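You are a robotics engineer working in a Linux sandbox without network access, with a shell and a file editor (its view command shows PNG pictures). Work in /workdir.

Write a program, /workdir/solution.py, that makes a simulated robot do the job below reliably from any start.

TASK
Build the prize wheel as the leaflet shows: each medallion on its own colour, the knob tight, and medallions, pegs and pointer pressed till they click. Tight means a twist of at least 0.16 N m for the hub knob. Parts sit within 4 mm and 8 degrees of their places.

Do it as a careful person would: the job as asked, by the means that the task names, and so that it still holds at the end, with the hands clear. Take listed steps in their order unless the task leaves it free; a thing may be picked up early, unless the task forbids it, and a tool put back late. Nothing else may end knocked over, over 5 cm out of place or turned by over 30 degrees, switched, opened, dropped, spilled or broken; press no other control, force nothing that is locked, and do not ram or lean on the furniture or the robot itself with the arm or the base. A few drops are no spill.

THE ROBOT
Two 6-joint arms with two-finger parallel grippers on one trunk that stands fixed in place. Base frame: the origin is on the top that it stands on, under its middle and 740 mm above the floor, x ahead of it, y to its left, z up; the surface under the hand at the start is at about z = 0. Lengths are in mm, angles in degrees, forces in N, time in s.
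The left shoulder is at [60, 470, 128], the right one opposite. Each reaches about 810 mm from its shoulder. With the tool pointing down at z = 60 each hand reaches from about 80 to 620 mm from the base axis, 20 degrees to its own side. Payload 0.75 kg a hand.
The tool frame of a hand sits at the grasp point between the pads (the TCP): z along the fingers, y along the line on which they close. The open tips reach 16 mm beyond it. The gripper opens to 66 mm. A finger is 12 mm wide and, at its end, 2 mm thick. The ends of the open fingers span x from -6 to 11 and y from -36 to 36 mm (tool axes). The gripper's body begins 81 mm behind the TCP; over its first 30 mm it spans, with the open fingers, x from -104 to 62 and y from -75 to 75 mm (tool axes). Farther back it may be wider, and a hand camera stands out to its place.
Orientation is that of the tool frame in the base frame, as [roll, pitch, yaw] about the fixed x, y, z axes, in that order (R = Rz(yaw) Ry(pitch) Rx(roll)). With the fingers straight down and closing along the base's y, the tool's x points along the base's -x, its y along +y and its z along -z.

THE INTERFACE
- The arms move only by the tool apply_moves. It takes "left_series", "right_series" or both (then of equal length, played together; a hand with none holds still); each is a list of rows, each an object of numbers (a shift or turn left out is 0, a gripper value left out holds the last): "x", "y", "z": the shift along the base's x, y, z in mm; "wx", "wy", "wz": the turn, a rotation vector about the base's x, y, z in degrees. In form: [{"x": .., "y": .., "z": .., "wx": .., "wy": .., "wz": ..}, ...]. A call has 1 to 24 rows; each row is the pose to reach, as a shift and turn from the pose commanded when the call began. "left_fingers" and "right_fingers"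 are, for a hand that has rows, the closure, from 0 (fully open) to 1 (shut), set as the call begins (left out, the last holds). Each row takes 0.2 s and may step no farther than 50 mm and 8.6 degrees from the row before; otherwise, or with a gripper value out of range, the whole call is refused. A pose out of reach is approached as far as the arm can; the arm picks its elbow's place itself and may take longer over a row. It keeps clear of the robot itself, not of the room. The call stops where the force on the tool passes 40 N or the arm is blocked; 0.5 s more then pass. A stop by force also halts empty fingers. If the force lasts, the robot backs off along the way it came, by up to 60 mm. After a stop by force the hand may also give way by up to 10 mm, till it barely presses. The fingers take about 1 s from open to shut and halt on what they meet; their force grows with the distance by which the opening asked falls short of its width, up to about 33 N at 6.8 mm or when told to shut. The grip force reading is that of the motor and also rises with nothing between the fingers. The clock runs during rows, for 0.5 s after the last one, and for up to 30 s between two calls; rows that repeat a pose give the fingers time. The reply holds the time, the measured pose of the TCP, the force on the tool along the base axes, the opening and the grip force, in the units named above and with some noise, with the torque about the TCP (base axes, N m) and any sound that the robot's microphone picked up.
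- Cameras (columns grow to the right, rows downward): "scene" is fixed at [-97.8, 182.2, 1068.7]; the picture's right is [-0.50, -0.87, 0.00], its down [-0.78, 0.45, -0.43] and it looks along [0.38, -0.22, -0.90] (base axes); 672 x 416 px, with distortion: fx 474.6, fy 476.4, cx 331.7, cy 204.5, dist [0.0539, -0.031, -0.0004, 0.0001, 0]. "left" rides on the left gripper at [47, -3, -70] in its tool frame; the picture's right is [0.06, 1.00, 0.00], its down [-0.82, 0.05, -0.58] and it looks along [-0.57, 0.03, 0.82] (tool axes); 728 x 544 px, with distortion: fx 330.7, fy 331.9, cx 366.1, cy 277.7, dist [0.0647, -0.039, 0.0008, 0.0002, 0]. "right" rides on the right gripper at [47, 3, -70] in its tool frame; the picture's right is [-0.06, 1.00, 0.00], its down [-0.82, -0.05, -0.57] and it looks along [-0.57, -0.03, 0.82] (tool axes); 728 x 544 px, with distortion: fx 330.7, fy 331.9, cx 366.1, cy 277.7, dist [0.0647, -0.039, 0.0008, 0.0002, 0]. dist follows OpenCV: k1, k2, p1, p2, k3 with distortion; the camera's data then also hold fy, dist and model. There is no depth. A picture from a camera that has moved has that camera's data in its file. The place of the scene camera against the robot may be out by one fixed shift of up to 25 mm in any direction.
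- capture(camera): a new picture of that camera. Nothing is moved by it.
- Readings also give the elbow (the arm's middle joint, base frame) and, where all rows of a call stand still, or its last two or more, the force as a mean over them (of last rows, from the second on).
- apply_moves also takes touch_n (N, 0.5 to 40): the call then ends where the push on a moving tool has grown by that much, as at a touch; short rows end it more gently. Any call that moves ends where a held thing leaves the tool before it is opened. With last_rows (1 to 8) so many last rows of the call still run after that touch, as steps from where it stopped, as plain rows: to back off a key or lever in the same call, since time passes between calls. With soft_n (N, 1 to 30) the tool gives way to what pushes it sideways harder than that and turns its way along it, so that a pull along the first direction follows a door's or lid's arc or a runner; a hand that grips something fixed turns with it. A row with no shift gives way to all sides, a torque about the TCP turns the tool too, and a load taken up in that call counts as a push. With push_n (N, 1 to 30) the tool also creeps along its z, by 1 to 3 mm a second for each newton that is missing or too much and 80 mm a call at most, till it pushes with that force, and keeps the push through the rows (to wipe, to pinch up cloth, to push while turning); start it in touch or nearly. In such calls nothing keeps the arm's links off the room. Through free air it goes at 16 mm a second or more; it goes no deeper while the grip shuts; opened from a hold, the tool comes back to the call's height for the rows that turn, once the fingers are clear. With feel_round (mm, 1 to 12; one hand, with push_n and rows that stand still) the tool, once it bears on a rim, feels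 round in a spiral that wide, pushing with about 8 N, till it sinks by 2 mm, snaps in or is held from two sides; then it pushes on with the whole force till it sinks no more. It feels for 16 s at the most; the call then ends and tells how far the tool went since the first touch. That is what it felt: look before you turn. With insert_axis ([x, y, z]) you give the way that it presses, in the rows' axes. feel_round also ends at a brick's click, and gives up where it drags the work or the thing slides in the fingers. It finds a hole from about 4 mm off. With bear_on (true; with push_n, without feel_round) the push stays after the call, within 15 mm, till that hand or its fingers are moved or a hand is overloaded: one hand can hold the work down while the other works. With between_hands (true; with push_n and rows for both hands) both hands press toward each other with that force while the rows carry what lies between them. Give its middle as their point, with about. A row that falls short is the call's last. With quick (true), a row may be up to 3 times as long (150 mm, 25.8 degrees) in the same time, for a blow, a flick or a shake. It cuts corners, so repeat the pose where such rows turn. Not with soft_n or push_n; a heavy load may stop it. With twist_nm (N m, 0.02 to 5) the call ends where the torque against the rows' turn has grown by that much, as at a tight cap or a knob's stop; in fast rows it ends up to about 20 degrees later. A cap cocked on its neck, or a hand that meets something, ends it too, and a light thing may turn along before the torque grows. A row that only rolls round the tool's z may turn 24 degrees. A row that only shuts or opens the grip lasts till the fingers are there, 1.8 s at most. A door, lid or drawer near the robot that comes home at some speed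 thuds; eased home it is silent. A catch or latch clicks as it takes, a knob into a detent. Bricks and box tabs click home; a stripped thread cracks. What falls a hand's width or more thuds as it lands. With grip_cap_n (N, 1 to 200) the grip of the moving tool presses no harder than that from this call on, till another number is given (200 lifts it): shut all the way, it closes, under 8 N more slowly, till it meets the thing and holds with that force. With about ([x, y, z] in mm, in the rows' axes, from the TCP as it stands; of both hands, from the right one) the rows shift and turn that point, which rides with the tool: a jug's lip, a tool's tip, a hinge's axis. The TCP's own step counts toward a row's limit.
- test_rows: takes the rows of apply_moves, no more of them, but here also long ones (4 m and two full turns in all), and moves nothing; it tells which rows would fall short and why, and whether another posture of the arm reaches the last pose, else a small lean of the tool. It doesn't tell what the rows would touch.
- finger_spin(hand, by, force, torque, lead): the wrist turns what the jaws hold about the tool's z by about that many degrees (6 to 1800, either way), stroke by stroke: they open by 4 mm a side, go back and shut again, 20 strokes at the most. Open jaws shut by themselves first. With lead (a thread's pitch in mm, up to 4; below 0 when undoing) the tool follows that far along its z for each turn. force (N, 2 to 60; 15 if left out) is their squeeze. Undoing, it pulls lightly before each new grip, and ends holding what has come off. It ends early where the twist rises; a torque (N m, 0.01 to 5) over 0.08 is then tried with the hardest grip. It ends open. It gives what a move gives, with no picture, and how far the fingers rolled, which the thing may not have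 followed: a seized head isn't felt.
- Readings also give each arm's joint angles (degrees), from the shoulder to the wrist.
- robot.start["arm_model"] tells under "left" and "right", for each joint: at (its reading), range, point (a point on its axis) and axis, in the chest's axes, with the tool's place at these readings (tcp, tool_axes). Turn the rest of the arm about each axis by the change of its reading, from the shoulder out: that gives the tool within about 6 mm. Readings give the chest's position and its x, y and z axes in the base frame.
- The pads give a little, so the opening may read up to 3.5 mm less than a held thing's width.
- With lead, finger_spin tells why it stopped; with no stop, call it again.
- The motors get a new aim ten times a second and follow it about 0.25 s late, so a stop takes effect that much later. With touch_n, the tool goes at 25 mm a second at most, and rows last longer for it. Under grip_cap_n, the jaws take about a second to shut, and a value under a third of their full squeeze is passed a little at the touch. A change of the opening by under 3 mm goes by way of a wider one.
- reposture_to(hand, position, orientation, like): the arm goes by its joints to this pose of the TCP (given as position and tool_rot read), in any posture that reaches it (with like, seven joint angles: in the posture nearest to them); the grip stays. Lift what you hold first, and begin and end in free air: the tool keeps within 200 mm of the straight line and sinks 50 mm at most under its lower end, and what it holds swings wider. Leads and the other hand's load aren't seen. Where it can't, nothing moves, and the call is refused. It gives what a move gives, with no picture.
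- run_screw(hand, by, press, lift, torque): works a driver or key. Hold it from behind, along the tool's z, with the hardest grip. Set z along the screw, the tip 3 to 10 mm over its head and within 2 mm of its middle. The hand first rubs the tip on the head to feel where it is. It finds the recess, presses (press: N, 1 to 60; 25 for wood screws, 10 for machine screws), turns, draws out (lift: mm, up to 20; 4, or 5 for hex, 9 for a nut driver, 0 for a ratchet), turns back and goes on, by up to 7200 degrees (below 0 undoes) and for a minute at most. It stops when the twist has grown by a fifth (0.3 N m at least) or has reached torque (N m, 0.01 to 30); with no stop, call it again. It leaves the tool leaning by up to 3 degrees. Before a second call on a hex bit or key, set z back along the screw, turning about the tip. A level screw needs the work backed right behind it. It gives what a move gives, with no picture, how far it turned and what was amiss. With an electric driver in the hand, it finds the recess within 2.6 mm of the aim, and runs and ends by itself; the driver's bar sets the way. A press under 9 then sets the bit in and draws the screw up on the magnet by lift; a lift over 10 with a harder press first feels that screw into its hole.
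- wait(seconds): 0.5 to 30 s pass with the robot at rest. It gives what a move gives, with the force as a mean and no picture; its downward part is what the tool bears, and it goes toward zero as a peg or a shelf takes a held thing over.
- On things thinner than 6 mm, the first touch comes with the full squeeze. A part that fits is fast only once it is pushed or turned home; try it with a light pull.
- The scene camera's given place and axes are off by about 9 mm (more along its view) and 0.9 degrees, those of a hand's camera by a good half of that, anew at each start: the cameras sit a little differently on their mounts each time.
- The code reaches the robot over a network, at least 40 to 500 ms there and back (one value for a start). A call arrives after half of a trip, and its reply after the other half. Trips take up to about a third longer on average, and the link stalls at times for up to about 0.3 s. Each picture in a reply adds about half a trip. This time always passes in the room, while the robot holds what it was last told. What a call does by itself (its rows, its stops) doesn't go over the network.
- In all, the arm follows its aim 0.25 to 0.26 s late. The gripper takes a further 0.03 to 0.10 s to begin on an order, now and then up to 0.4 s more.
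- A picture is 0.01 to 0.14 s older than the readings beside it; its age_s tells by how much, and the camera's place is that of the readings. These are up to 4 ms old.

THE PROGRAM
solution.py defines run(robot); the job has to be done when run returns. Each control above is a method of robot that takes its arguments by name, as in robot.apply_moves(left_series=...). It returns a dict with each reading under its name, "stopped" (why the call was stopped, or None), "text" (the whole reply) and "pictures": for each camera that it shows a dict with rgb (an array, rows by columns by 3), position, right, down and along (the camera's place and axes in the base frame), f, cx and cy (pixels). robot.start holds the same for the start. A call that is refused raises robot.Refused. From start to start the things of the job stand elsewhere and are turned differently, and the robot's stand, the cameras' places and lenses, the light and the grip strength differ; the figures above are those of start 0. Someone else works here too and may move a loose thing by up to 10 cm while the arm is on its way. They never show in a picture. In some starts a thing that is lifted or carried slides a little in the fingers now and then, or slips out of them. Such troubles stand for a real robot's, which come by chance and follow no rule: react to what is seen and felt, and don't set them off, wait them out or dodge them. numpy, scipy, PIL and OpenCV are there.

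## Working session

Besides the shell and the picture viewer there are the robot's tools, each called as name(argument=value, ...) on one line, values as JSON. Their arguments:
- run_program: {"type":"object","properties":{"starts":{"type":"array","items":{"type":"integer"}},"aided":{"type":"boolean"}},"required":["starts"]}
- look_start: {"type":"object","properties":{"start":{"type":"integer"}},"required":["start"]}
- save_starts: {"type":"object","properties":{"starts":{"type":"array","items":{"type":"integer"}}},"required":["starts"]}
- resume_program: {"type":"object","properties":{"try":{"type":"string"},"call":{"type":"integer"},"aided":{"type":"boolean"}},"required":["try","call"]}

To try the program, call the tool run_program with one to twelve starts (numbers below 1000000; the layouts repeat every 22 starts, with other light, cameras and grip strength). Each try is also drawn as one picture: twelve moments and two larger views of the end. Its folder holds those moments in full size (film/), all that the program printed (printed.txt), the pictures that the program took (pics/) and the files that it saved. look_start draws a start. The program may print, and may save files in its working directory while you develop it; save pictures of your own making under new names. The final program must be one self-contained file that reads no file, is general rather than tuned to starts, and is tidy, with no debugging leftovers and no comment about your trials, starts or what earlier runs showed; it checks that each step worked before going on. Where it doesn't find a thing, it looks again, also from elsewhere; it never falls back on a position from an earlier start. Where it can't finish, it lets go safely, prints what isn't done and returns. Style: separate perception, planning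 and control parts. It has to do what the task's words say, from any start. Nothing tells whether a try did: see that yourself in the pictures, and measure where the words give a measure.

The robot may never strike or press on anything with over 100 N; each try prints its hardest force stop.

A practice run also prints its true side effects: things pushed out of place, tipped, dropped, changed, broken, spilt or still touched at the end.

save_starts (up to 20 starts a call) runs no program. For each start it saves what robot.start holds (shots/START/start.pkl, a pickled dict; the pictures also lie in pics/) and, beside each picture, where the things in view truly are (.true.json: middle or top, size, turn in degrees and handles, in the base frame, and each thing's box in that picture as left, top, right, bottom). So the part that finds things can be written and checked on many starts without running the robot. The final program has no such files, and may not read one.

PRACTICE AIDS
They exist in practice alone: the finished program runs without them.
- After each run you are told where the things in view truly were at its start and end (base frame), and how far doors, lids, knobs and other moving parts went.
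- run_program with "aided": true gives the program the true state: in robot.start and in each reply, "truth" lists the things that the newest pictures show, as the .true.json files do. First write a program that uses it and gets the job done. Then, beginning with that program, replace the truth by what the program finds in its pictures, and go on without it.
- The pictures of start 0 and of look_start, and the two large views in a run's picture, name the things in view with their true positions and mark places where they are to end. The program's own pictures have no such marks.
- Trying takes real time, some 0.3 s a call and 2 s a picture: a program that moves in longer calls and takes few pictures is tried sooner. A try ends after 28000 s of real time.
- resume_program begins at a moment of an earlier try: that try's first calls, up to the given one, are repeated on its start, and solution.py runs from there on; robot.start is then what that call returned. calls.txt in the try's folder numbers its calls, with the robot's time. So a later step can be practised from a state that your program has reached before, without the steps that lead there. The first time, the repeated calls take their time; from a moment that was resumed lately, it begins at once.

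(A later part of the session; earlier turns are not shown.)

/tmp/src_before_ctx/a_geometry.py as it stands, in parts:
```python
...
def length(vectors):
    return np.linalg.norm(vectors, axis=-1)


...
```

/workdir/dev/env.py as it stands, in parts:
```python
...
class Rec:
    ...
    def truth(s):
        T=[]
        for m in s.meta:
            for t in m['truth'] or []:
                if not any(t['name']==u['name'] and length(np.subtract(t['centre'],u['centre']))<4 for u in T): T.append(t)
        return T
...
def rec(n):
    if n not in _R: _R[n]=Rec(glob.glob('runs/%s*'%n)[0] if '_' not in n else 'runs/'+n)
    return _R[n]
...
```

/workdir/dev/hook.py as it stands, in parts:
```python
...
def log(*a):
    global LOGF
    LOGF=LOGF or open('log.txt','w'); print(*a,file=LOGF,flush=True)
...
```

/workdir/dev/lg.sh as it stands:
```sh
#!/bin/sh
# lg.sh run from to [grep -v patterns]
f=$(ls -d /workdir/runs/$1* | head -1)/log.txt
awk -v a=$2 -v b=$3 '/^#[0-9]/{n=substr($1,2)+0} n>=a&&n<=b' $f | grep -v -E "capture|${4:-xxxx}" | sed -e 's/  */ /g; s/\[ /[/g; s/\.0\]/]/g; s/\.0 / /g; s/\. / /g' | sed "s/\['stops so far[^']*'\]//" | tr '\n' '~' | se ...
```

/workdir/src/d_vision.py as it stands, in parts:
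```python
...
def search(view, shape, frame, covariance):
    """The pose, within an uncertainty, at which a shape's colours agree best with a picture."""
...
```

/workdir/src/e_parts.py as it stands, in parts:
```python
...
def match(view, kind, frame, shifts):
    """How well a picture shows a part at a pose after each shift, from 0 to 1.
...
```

```bash
cd /workdir; cat dev/ls.sh dev/lc.sh dev/pv.py; dev/ls.sh 052_start6 125 260 | cut -c1-190 | grep -v 'sight' | head -50
```

```text
#!/bin/sh
# summary log: ls.sh run [from] [to]
f=$(ls -d /workdir/runs/$1* | head -1)/log.txt
awk -v a=${2:-0} -v b=${3:-99999} '/^#[0-9]/{n=substr($1,2)+0} n>=a&&n<=b' $f | grep -E "^LEG|^SETB|heard|out of reach|passed its limit" | sed -E "s/^(#[0-9]+) .*heard: ([^']*)'.*/ \1 \2/; s/^(#[0-9]+) .*out of reach.*/ \1 OOR/; s/^(#[0-9]+) .*limit at ([0-9]+).*/ \1 STOP\2/; s/ medallion//; s/\.[0-9]([] ])/\1/g; s/ turn 0//; s/'(l|r)[a-z]*',/\1/; s/^LEG //; s/ op [0-9]+ [0-9]+//; s/; the commanded.*//" | tr '\n' '~' | sed 's/~ #/ #/g' | tr '~' '\n' | cut -c1-200
#!/bin/sh
# compact log: lc.sh run from to [exclude]
/workdir/dev/lg.sh $1 $2 $3 "PART|${4:-xxxx}" | sed -E -e 's/ t [0-9.]+ / /; s/ q \[[^]]*\]//; s/ tq [-0-9.]+//; s/^#[0-9]+ [lr] [0-9]+ .* settle /s/; s/ op [0-9.]+ +(sink|miss)/ \1/; s/sink left/L/; s/push/P/; s/\{.fingers.: /F/; s/^(#[0-9]+ [lr] [0-9]+) .*miss.*/\1 go/' | tr '\n' '~' | sed -E 's/~s\[/ s[/g; s/~ (guide|LINE|sight)/ \1/g' | tr '~' '\n' | cut -c1-330
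exec(open('dev/env.py').read())
# pv.py cols scale run:n ...
ims=[]
for sp in sys.argv[3:]:
    d,n=sp.split(':'); v=rec(d).view(int(n)); s=float(sys.argv[2])
    im=cv2.resize(v.rgb[::-1,::-1,::-1],(int(728*s),int(544*s)),interpolation=cv2.INTER_AREA); ims.append(label(np.uint8(255*(im/255.)**.8),sp))
sheet(ims,int(sys.argv[1]))
#130 bearing [366 -351 10] up 1 cost 0 (r 20, 0) seat [367 66 22]
SETBACK #146 the bearing is not in the hand
#163 bearing [449 -146 10] up 1 cost 5 (r 30, 0) seat [367 66 22]
SETBACK #173 the right hand does not get to its place
#175 bearing [451 -145 10] up 1 cost 3 (r 20, 0) seat [367 66 22]
SETBACK #188 the bearing is not in the hand
```

```bash
cd /workdir; dev/lc.sh 052_start6 146 235 sight | grep -v '^#[0-9]* [lr] [0-9]* go' | cut -c1-220 | head -70; grep capture runs/052_start6/log.txt | awk '{n=substr($1,2)+0} n>146&&n<260{printf "%s%s ",n,substr($3,1,1)}'
```

```text
#146 r 2 [410 -101.7 170.9] f [-6.7 -10.4 -3.1] op 0 
SETBACK #146 the bearing is not in the hand
#147 r 1 [410 -100.9 171] f [6.8 8 1.9] op 0 
#148 r 4 F0.0} [409.3 -101 170.9] f [-1.6 -0.8 -1.2] op 65.9 
 inspect [434 -166 4.] 4
 ADOPT bearing 0.70 [449.9 -146.1 10.5] [-0 -0 1] ERR [1.9 0.9 0.5] tilt 0/180
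LEG #163 bearing [449.9 -146.1 10.5] up 1 cost 5.2 ('right', 30, 0) op 66 66 seat [367.7 66.3 22] turn 0
 EXAM 0.82 0.76 [1.6 0.8 -0.4 0.1 0 1.7] ERR [3.5 1.7 0.2] tilt 0/180
SETBACK #173 the right hand does not get to its place
#174 r 2 [450.1 -151.3 28.6] f [0.4 -1.1 -1.9] op 65.9 
LEG #175 bearing [451.5 -145.3 10.2] up 1 cost 3.9 ('right', 20, 0) op 66 66 seat [367.7 66.3 22] turn 0
 EXAM 0.76 0.75 [-0.4 0.6 0.2 0.1 0 4.2] ERR [3.1 2.3 0.3] tilt 0/180
 CLOSER 0.68 [0 0 -0.4 -0.1 0 0] ERR [3.1 2.3 -0] tilt 0/180 L 5.2 P -3.9
#184 r 4 [447.8 -149.4 22.7] f [-3.8 -2 3.4] L -0.2 P -0.4
#185 r 1 F1.0} [448.7 -149.8 23] f [-5.1 -3.5 2.4] op 54.5 
#186 r 2 [448.7 -149.8 23] f [-4.1 -2.4 1.8] op 54.5 
SETBACK #188 the bearing is not in the hand
#189 r 1 [362.1 65.4 156] f [11.5 18.3 4] op 0 
#190 r 4 F0.0} [361.5 64.7 155.7] f [-8 -15.1 -5.5] op 65.5 
 inspect [426 -178 4.] 4
 inspect [386 -226 4.] 4
 inspect [442 -278 4.] 4
 inspect [361 68 22.] 4
150s 151s 154r 157r 160r 163r 165s 168r 177s 180r 183r 192s 193s 196r 199r 202r 205r 208r 211r 214r 217r 220r 223r 226r 229r 233l 236l 239l 242l 245l 248l 251l 254l 257l 
```

```bash
cd /workdir; grep -E '^#18[5-8] ' runs/052_start6/log.txt | cut -c1-250; python3 dev/pv.py 3 .6 052_start6:163 052_start6:168 052_start6:183 052_start6:193 052_start6:196 052_start6:202
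```

```text
#185 r 1 {'fingers': 1.0} t 373.3 [448.7 -149.8 23.0] f [-5.1 -3.5 2.4] tq 0.07 op 54.5 
#186 r 2  t 374.4 [448.7 -149.8 23.0] f [-4.1 -2.4 1.8] tq 0.06 op 54.5 
#187 r 4  t 375.9 [447.2 -152.8 58.7] f [-0.2 -0.2 -10.2] tq 0.2 op 54.5 
#188 r 7  t 378.0 [361.8 65.2 156.8] f [-10.7 -17.3 -5.2] tq 0.12 op 0.0 
```

View /workdir/out/a.png

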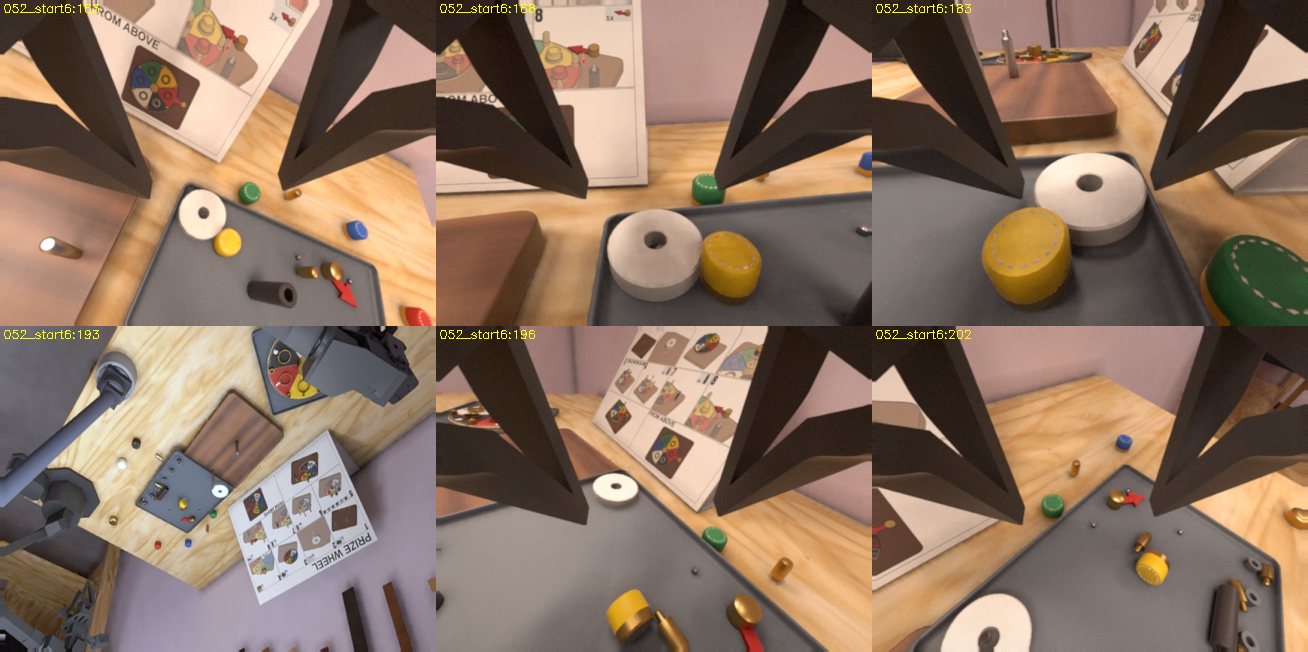

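```bash
cd /workdir; python3 - <<'EOF'
import glob,re,collections,numpy as np
W={'bearing':54.4,'wheel':34,'knob':32.4,'medallion':26.1,'peg':11.9,'spacer':17.8,'pointer':20}
D=collections.defaultdict(list)
for f in glob.glob('runs/0[45]*/log.txt')+glob.glob('runs/03[5-9]*/log.txt'):
    L=open(f).read().split('\n'); k=None
    for i,l in enumerate(L):
        if l.startswith('LEG'): k=[w for w in W if w in l][0]; up=abs(float(re.search(r'up (\S+)',l)[1]))>.8
        if k and "'fingers': 1.0" in l and re.match(r'#\d+ . 1 ',l):
            m=re.search(r'op (\S+)',L[i+1])
            if m: D[k,up].append(float(m[1])-W[k])
for k,v in sorted(D.items()): print(k,len(v),np.percentile(v,[0,2,10,50,90,98,100]).round(1))
EOF
for r in 3 544 5; do echo == $r; grep -E 'DROP|ADOPT|inspect|SETBACK|^LEG' runs/052_start$r/log.txt | sed -E 's/\.[0-9]([] ])/\1/g; s/ op [0-9]+ [0-9]+//; s/ turn 0//; s/ \(the readings.*//' | tr '\n' '~' | sed 's/~   inspect/ insp/g; s/~SETBACK #[0-9]* the [a-z]* is not in the hand//g' | tr '~' '\n' | cut -c1-170 | head -34; done
```

```text
('bearing', True) 37 [-54.4 -54.4 -23.7  -3.1  -1.6  -1.    0.1]
('knob', False) 4 [-27.8 -26.2 -20.   -1.7  -1.2  -1.   -1. ]
('knob', True) 198 [-32.4 -32.4  -2.   -1.7  -1.   -0.9   1.2]
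('medallion', False) 11 [-26.1 -23.9 -14.9  -0.9  -0.5  -0.4  -0.4]
('medallion', True) 164 [-26.1 -26.1 -26.1  -0.8  -0.6  -0.4  -0.3]
('peg', False) 21 [-1.6 -1.6 -1.4 -1.4 -1.2 -1.2 -1.2]
('peg', True) 87 [-11.9 -11.9  -1.5  -1.4  -1.2  -1.    0.5]
('pointer', False) 1 [-1.1 -1.1 -1.1 -1.1 -1.1 -1.1 -1.1]
('pointer', True) 31 [-20.  -20.  -20.   -1.1  -1.   -0.8  -0.8]
('spacer', False) 6 [-1.3 -1.3 -1.3 -1.2 -1.1 -1.1 -1.1]
('spacer', True) 27 [-17.8 -17.8 -17.8  -1.1  -0.8  -0.8  -0.7]
('wheel', True) 86 [-34.  -34.  -23.4  -8.5  -0.5  -0.4  -0.2]
== 3
LEG #130 spacer [117 -290 29] up 1 cost 0 ('right', 10, 0) seat [305 -10 22]
DROP 142 spacer [125 -258 109] insp [  80. -250.    0.] 4
  ADOPT spacer 0.79 [91 -250 6] [1 -0 0] ERR [-1 -1 -2] tilt 89/90
LEG #164 spacer [91 -250 6] up 0 cost 7 ('right', 90, 0) stage 0 [96 -45 8]
SETBACK #172 the spacer is not between the fingers
LEG #174 spacer [91 -251 6] up 0 cost 8 ('right', -90, 0) stage 0 [99 -59 8]
LEG #200 spacer [125 -45 8] up -0 cost 3 ('right', -40, 0) stage 1 [125 -45 0]
LEG #228 spacer [125 -45 29] up 1 cost 0 ('right', 20, 0) seat [305 -10 22]
DROP 240 spacer [124 -47 87] insp [180.  -6.   0.] 4
  ADOPT spacer 0.77 [168 -12 5] [0 0 0] ERR [-4 -0 -3] tilt 89/90
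LEG #263 spacer [168 -12 5] up 0 cost 10 ('right', 90, 0) stage 0 [96 -45 8] insp [112. -58.   0.] 4
  ADOPT spacer 0.76 [97 -61 5] [0 0 0] ERR [-3 0 -3] tilt 89/90
SETBACK #285 the spacer is not where it was seen
LEG #287 spacer [97 -61 5] up 0 cost 14 ('right', -80, 0) stage 0 [99 -59 8]
LEG #311 spacer [125 -45 8] up 0 cost 5 ('right', -40, 0) stage 1 [125 45 0]
LEG #339 spacer [125 45 29] up 1 cost 0 ('right', 20, 0) seat [305 -10 22]
LEG #372 pointer [372 -427 9] up 1 cost 0 ('right', 0, 210) seat [304 -11 80]
DROP 383 pointer [371 -427 55] insp [ 356. -434.    0.] 4
  ADOPT pointer 0.80 [366 -422 9] [-0 -0 1] 
LEG #406 pointer [366 -422 9] up 1 cost 0 ('right', 0, 225) seat [304 -11 80]
DROP 417 pointer [365 -422 55] insp [ 348. -438.    0.] 4 insp [ 387. -361.    0.] 4
SETBACK #678 no pointer is to be seen
SETBACK #891 no pointer is to be seen
SETBACK #1066 the right arm was held up
SETBACK #1277 no pointer is to be seen
SETBACK #1497 no pointer is to be seen
SETBACK #1715 no pointer is to be seen
SETBACK #1918 no pointer is to be seen
SETBACK #2138 no pointer is to be seen
== 544
LEG #127 spacer [130 -253 29] up 1 cost 0 ('right', 10, 0) seat [303 -13 22]
DROP 137 spacer [133 -252 87] insp [ 104. -282.    0.] 4
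  ADOPT spacer 0.79 [92 -279 8] [1 0 -0] ERR [-7 2 -0] tilt 91/90
LEG #160 spacer [92 -279 8] up -0 cost 12 ('right', -50, 0) stage 1 [125 45 0]
SETBACK #171 stopped in row 5 (right hand): the force on the tool passed its limit at 42 N insp [  93. -280.    0.] 4
  ADOPT spacer 0.79 [92 -280 8] [1 0 -0] ERR [-7 1 -0] tilt 91/90
LEG #190 spacer [92 -280 8] up -0 cost 15 ('right', -50, 0) stage 1 [125 45 0]
SETBACK #208 stopped in row 5 (right hand): the force on the tool passed its limit at 40 N insp [  93. -279.    0.] 4
  ADOPT spacer 0.80 [92 -280 8] [1 0 -0] ERR [-7 1 -0] tilt 90/90
LEG #227 spacer [92 -280 8] up -0 cost 16 ('right', 90, 0) stage 0 [96 -45 8]
LEG #263 spacer [125 -45 8] up 0 cost 6 ('right', -50, 0) stage 1 [125 -45 0]
LEG #290 spacer [125 -45 29] up 1 cost 1 ('left', 20, 0) seat [303 -13 22]
DROP 309 spacer [214 11 111] insp [228.  14.  22.] 4
  ADOPT spacer 0.75 [215 12 50] [0 0 1] ERR [-6 2 -0] tilt 0/180
LEG #333 spacer [215 12 50] up 1 cost 1 ('left', 30, 0) seat [303 -13 22]
LEG #366 pointer [390 -231 13] up 1 cost 0 ('right', 0, 255) seat [302 -12 80]
DROP 377 pointer [391 -231 57] insp [ 378. -133.    4.] 4 insp [ 392. -231.    4.] 4
  ADOPT pointer 0.82 [390 -230 12] [0 -0 1] 
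LEG #428 pointer [390 -230 12] up 1 cost 0 ('right', 0, 240) seat [302 -12 80]
DROP 440 pointer [388 -163 79] insp [ 388. -198.    4.] 4 insp [ 388. -134.    4.] 4 insp [356. -65.   0.] 4 insp [ 390. -165.    4.] 4
  ADOPT pointer 0.82 [388 -165 11] [0 -0 1] 
LEG #520 pointer [388 -165 11] up 1 cost 0 ('right', 20, 315) seat [302 -12 80]
DROP 532 pointer [389 -164 56] insp [ 384. -146.    4.] 4
  ADOPT pointer 0.82 [385 -167 12] [0 -0 1] 
LEG #556 pointer [385 -167 12] up 1 cost 0 ('right', 0, 285) seat [302 -12 80]
DROP 568 pointer [384 -168 59] insp [ 388. -126.    4.] 4 insp [363. -73.   4.] 4 insp [ 386. -170.    4.] 4
  ADOPT pointer 0.82 [384 -170 11] [0 -0 1] 
LEG #635 pointer [384 -170 11] up 1 cost 0 ('right', 20, 300) seat [302 -12 80]
== 5
LEG #127 spacer [275 -212 33] up 1 cost 0 ('right', 10, 0) seat [307 -9 22]
DROP 138 spacer [302 -142 159] insp [ 300. -142.    4.] 4
  ADOPT spacer 0.72 [301 -140 33] [0 0 1] ERR [1 3 0] tilt 0/0
LEG #159 spacer [301 -140 33] up 1 cost 0 ('right', 20, 0) seat [307 -9 22]
DROP 171 spacer [302 -141 90] insp [ 303. -101.    4.] 4 insp [ 301. -142.    4.] 4
  ADOPT spacer 0.66 [302 -141 33] [0 -0 1] ERR [2 2 0] tilt 0/0
LEG #222 spacer [302 -141 33] up 1 cost 0 ('right', 20, 0) seat [307 -9 22]
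LEG #250 pointer [482 -296 9] up 1 cost 0 ('right', 10, 105) seat [308 -10 80]
DROP 262 pointer [488 -262 61] insp [ 480. -322.    0.] 4 insp [ 479. -152.    0.] 4 insp [ 486. -263.    0.] 4
  ADOPT pointer 0.79 [488 -262 5] [0 0 1] 
LEG #331 pointer [488 -262 5] up 1 cost 0 ('right', 0, 195) seat [308 -10 80]
DROP 342 pointer [489 -262 54] insp [ 484. -294.    0.] 4 insp [ 461. -165.    0.] 4 insp [ 484. -261.    0.] 4
  ADOPT pointer 0.80 [485 -260 6] [0 0 1] 
LEG #407 pointer [485 -260 6] up 1 cost 1 ('right', 0, 15) seat [308 -10 80]
DROP 419 pointer [457 -163 70] insp [ 480. -286.    0.] 4 insp [ 452. -194.    0.] 4
  ADOPT pointer 0.79 [458 -169 7] [0 -0 1] 
LEG #454 pointer [458 -169 7] up 1 cost 1 ('right', 0, 180) seat [308 -10 80]
DROP 466 pointer [426 -100 71] insp [ 416. -130.    4.] 4 insp [ 452. -194.    0.] 4 insp [358. -13.  22.] 4
LEG #752 pointer [359 386 13] up 1 cost 11 ('left', 0, 225) seat [308 -10 80]
SETBACK #757 the pointer is not where it was seen
LEG #841 pointer [411 -99 13] up 1 cost 2 ('right', 10, 90) seat [308 -10 80]
SETBACK #851 the right hand does not get to its place
LEG #853 pointer [411 -97 13] up 1 cost 2 ('right', 0, 270) seat [308 -10 80]
SETBACK #864 the right hand does not get to its place
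LEG #866 pointer [415 -95 13] up 1 cost 1 ('right', 10, 270) seat [308 -10 80]
SETBACK #878 the right hand does not get to its place insp [ 416. -130.    4.] 4 insp [416. -93.   4.] 4
  ADOPT pointer 0.79 [414 -91 12] [-1 0 0] 
LEG #909 pointer [414 -91 12] up 0 cost 8 ('left', 50, 270) stage 1 [110 15 0]
LEG #934 pointer [110 15 9] up 1 cost 1 ('right', -10, 120) seat [308 -10 80]
```

```bash
cd /workdir; dev/lg.sh 052_start544 162 171 | cut -c1-200 | grep -v settle; grep -E 'inspect|DROP' runs/052_start13/log.txt;  grep capture runs/052_start3/log.txt | awk '{n=substr($1,2)+0} n>404&&n<445{printf "%s%s ",n,substr($3,1,1)}'; echo; grep -B3 'held up' runs/052_start3/log.txt | cut -c1-200; grep -E 'DROP|ADOPT|inspect|SETBACK|^LEG' runs/052_start559/log.txt | sed -E 's/\.[0-9]([] ])/\1/g; s/ op [0-9]+ [0-9]+//; s/ turn 0//; s/ \(the readings.*//' | tr '\n' '~' | sed 's/~   inspect/ insp/g' | tr '~' '\n' | cut -c1-170 | head -32
```

```text
#163 r 24 {'fingers': 0.62} t 322.3 [169.5 -279.5 94.2] f [2 0 3.6] tq -0.03 op 25.5 
#164 r 5 {'fingers': 0.62} t 323.9 [108.1 -255.9 62.1] f [1.4 1 3.7] tq -0.01 op 25.5  miss [-1.2 0.4 1.3] q [56 8 126 23 85 -130.]
 EXAM 0.67 0.75 [0.5 -0.9 0.2 -0.7 -0.8 0.2] ERR [-7 2 0.3] tilt 90/90
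#167 r 5 t 328.2 [109.3 -267.7 32] f [1.3 5.1 15.1] tq 0.09 op 25.8  miss [-1.2 2.9 5] q [54 12 130 22 78 -133.]
#171 r 8 t 336.2 [108.7 -267.2 31.7] f [-0.2 0.4 2.8] tq 0.09 op 30.2 ['stopped in row 5 (right hand): the force on the tool passed its limit at 42 N (the readings are from after the stop); the comman
SETBACK #171 stopped in row 5 (right hand): the force on the tool passed its limit at 42 N (the readings are from after the stop); the commanded pose is now the measured one
DROP 142 spacer [400.3 152.8 84.9]
   inspect [-97. 570.   0.] 0
    if bench.adopt(self.inspect(lead, (150, 230)), part.shape, lead):
406r 408s 411r 414r 427s 428s 431r 434r 437r 440r 443r 
      settle [-0.0 0.0 0.2]
#1065 capture right
#1066 r 16 {'fingers': 0.0} t 2160.4 [-115.3 -149.7 244.0] f [3.7 -8.7 -4.0] tq -0.06 op 65.9 ["right hand out of reach, approached as far as the arm can: row 2 (row 2: the arm would meet the robot's 
SETBACK #1066 the right arm was held up
LEG #131 bearing [527 -261 6] up 1 cost 0 ('right', 20, 0) seat [358 63 22]
DROP 143 bearing [516 -223 56]
SETBACK #147 the bearing is not in the hand insp [ 502. -222.    0.] 4
  ADOPT bearing 0.78 [517 -221 6] [0 -0 1] ERR [0 2 0] tilt 0/0
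LEG #166 bearing [517 -221 6] up 1 cost 0 ('right', 30, 0) seat [358 63 22]
LEG #196 wheel [401 327 20] up 1 cost 0 ('left', 0, 0) seat [358 62 34]
DROP 210 wheel [402 328 61]
SETBACK #214 the wheel is not in the hand insp [401. 329.   4.] 4
LEG #232 wheel [400 328 20] up 1 cost 0 ('left', 0, 0) seat [358 61 34]
SETBACK #278 no hand can take the knob to its seat
LEG #278 knob [333 -98 16] up 0 cost 11 ('right', 50, 0) stage 1 [125 45 0]
SETBACK #289 the right hand does not get to its place
LEG #291 knob [328 -96 15] up 0 cost 16 ('right', 50, 0) stage 1 [125 45 0]
SETBACK #324 the knob is not in the hand insp [ 342. -158.    4.] 4 insp [ 462. -390.    0.] 4 insp [ 262. -386.    0.] 4 insp [ 332. -130.    4.] 4
LEG #474 knob [209 -465 9] up 1 cost 3 ('right', -20, 0) stage 1 [125 45 0]
DROP 487 knob [218 -462 53]
SETBACK #491 the knob is not in the hand insp [ 206. -442.    0.] 4
  ADOPT knob 0.71 [213 -455 7] [-0 -0 1] ERR [2 0 -1] tilt 2/0
LEG #511 knob [213 -455 7] up 1 cost 6 ('right', -20, 0) stage 1 [125 45 0]
LEG #534 knob [125 45 9] up 1 cost 1 ('left', 0, 0) seat [357 61 67]
SETBACK #622 stopped in row 12 (left hand): the held thing left the tool; the commanded pose is now the measured one
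LEG #653 blue medallion [352 -137 14] up 1 cost 0 ('left', 30, 0) seat [358 128 41]
LEG #692 yellow medallion [212 -145 10] up 1 cost 0 ('right', 20, 0) seat [404 43 41]
DROP 706 yellow medallion [262 -65 91]
SETBACK #710 the yellow medallion is not in the hand insp [262. -62.  22.] 4
  ADOPT yellow medallion 0.96 [263 -65 33] [-0 -0 1] ERR [0 1 -0] tilt 3/0
LEG #729 yellow medallion [263 -65 33] up 1 cost 0 ('left', 10, 0) seat [404 43 41]
LEG #758 white medallion [510 -105 10] up 1 cost 0 ('right', 20, 0) seat [310 101 41]
DROP 769 white medallion [506 -106 59]
SETBACK #773 the white medallion is not in the hand insp [ 494. -114.    0.] 4
  ADOPT white medallion 0.92 [500 -108 12] [-0 -0 1] ERR [0 1 1] tilt 3/0
LEG #793 green medallion [508 -170 10] up 1 cost 0 ('right', 20, 0) seat [332 25 41] turn -138
```

```bash
cd /workdir; grep PART runs/052_start559/log.txt | grep -E 'knob|peg|pointer'; dev/lg.sh 052_start559 278 324 | grep -E 'EXAM|CLOSER|HOLD|fingers.: 1' | cut -c1-150; grep '^#1066' runs/052_start3/log.txt | cut -c100-400; python3 dev/pv.py 3 .6 052_start3:408 052_start3:428 052_start3:431 $(grep capture runs/052_start559/log.txt | awk '{n=substr($1,2)+0} n>280&&n<300&&$3=="right"{printf "052_start559:%s ",n}' | cut -d' ' -f1-2) $(grep capture runs/052_start544/log.txt | awk '{n=substr($1,2)+0} n>164&&n<170{printf "052_start544:%s ",n}')
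```

```text
  PART peg 0.93 [516.2 -34.9 15.0] up 1.0 
  PART peg 0.92 [525.7 -402.9 15.0] up 1.0 
  PART peg 0.87 [515.0 -345.4 15.0] up 1.0 
  PART peg 0.80 [165.5 -274.6 15.0] up 1.0 
  PART pointer 0.80 [180.5 -377.6 9.5] up 1.0 
  PART peg 0.76 [375.0 -232.1 19.0] up 1.0 
  PART knob 0.60 [333.5 -98.6 16.2] up 0.0 
  PART peg 0.51 [218.7 -463.1 6.0] up 0.0 
  PART knob 0.35 [378.7 -98.1 16.2] up 0.0 spare
 EXAM 0.54 0.53 [-4.6 2.3 -1.5 -0.4 4 0.9] ERR [122.9 368.6 6.3] tilt 86/0
 EXAM 0.52 0.52 [2.9 0.5 -0.3 -0.1 1.8 5.6] ERR [125.9 368.2 6.3] tilt 84/0
 CLOSER 0.33 [-0.4 0.3 0 0.3 0.1 -0] ERR [125.5 368.5 6.3] tilt 84/0
 CLOSER 0.33 [-0.3 0.1 -0.1 -0.5 -0.1 0.1] ERR [125.2 368.5 6.2] tilt 84/0
 CLOSER 0.27 [-0.3 -0 -0 -0.1 -0.1 0] ERR [124.9 368.5 6.2] tilt 84/0 sink left 7.5 push -3.9
#323 r 1 {'fingers': 1.0} t 711.5 [326.7 -107.3 21.1] f [-1.5 -6.5 9.2] tq -0.13 op 4.6 
ht hand out of reach, approached as far as the arm can: row 2 (row 2: the arm would meet the robot's body; short by 14.0 mm and 0.0 degrees)"]
```

View /workdir/out/a.png

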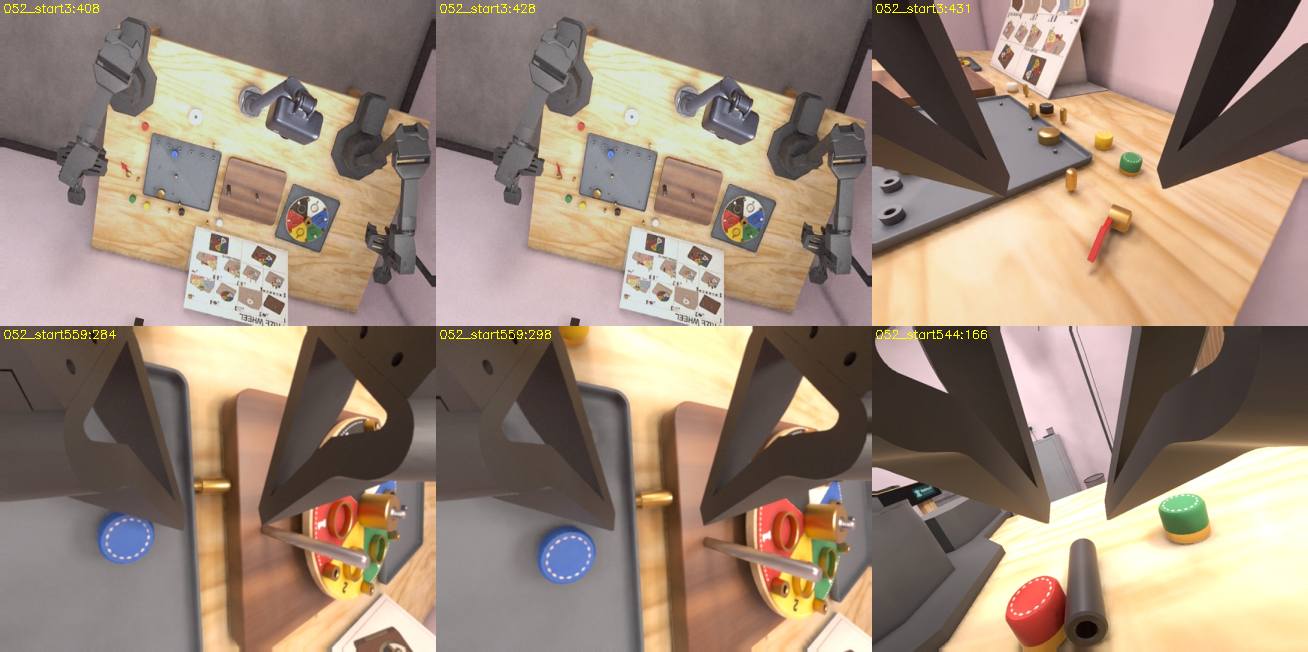

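```bash
cd /workdir; cat > dev/st3.py <<'EOF'
exec(open('dev/env.py').read())
import re,collections
Z=collections.defaultdict(list); n=0
for f in sorted(glob.glob('runs/0[45]*/log.txt')+glob.glob('runs/03[6-9]*/log.txt')):
    L=open(f).read().split('\n'); k=0
    for i,l in enumerate(L):
        if 'settle [' in l:
            k=k+1 if 'settle [' in L[i-2] else 0; v=np.array(l.split('[')[1][:-1].split(),float); Z[k].append(length(v))
    P=[l for l in L if l.startswith('  PART')]
    if not P or not os.path.exists(f[:-3]+'pkl'): continue
    T=rec(f.split('/')[1]).truth(); out=[]; n+=1
    for l in dict.fromkeys(P):
        m=re.match(r'  PART (.*) (\S+) \[(.*)\] up (\S+) (.*)',l); name,s,c,up=m[1],float(m[2]),np.array(m[3].split(),float),float(m[4])
        ok=any(t['name'].endswith(name) and length(t['centre']-c)<(30 if name=='pointer' else 14) for t in T) or not any(t['name'].endswith(name) for t in T)
        if not m[5] and (s<.7 or not ok): out.append('%s %.2f%s%s'%(name[:5],s,'L'*(up<.5),'' if ok else ' FALSE'))
    if out: print(f[5:-8],', '.join(out))
print(n)
for k,v in Z.items(): print(k,len(v),np.percentile(v,[50,90,99,99.8,100]).round(1))
EOF
python3 dev/st3.py
```

```text
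041_start22 peg 0.65, black 0.65
041_start23 black 0.69, space 0.69, peg 0.54L, peg 0.52L
041_start27 point 0.67, space 0.65
041_start28 knob 0.64
041_start31 knob 0.68, peg 0.42
041_start38 peg 0.63L, space 0.45 FALSE
041_start40 peg 0.59 FALSE
042_start62 peg 0.61L
052_start526 point 0.61
052_start559 knob 0.60L FALSE, peg 0.51L FALSE
052_start6 peg 0.78L FALSE
16
0 7021 [ 1.6  3.   5.4  7.9 30. ]
1 651 [1.4 3.1 7.6 8.9 9.9]
2 339 [1.6 3.3 8.  9.  9.2]
3 181 [1.8 3.7 8.7 9.2 9.3]
4 91 [1.9 3.8 6.3 6.6 6.7]
5 49 [2.2 3.6 5.2 5.2 5.2]
6 25 [2.1 3.7 6.6 7.  7.1]
7 13 [3.6 4.7 8.  8.4 8.5]
```

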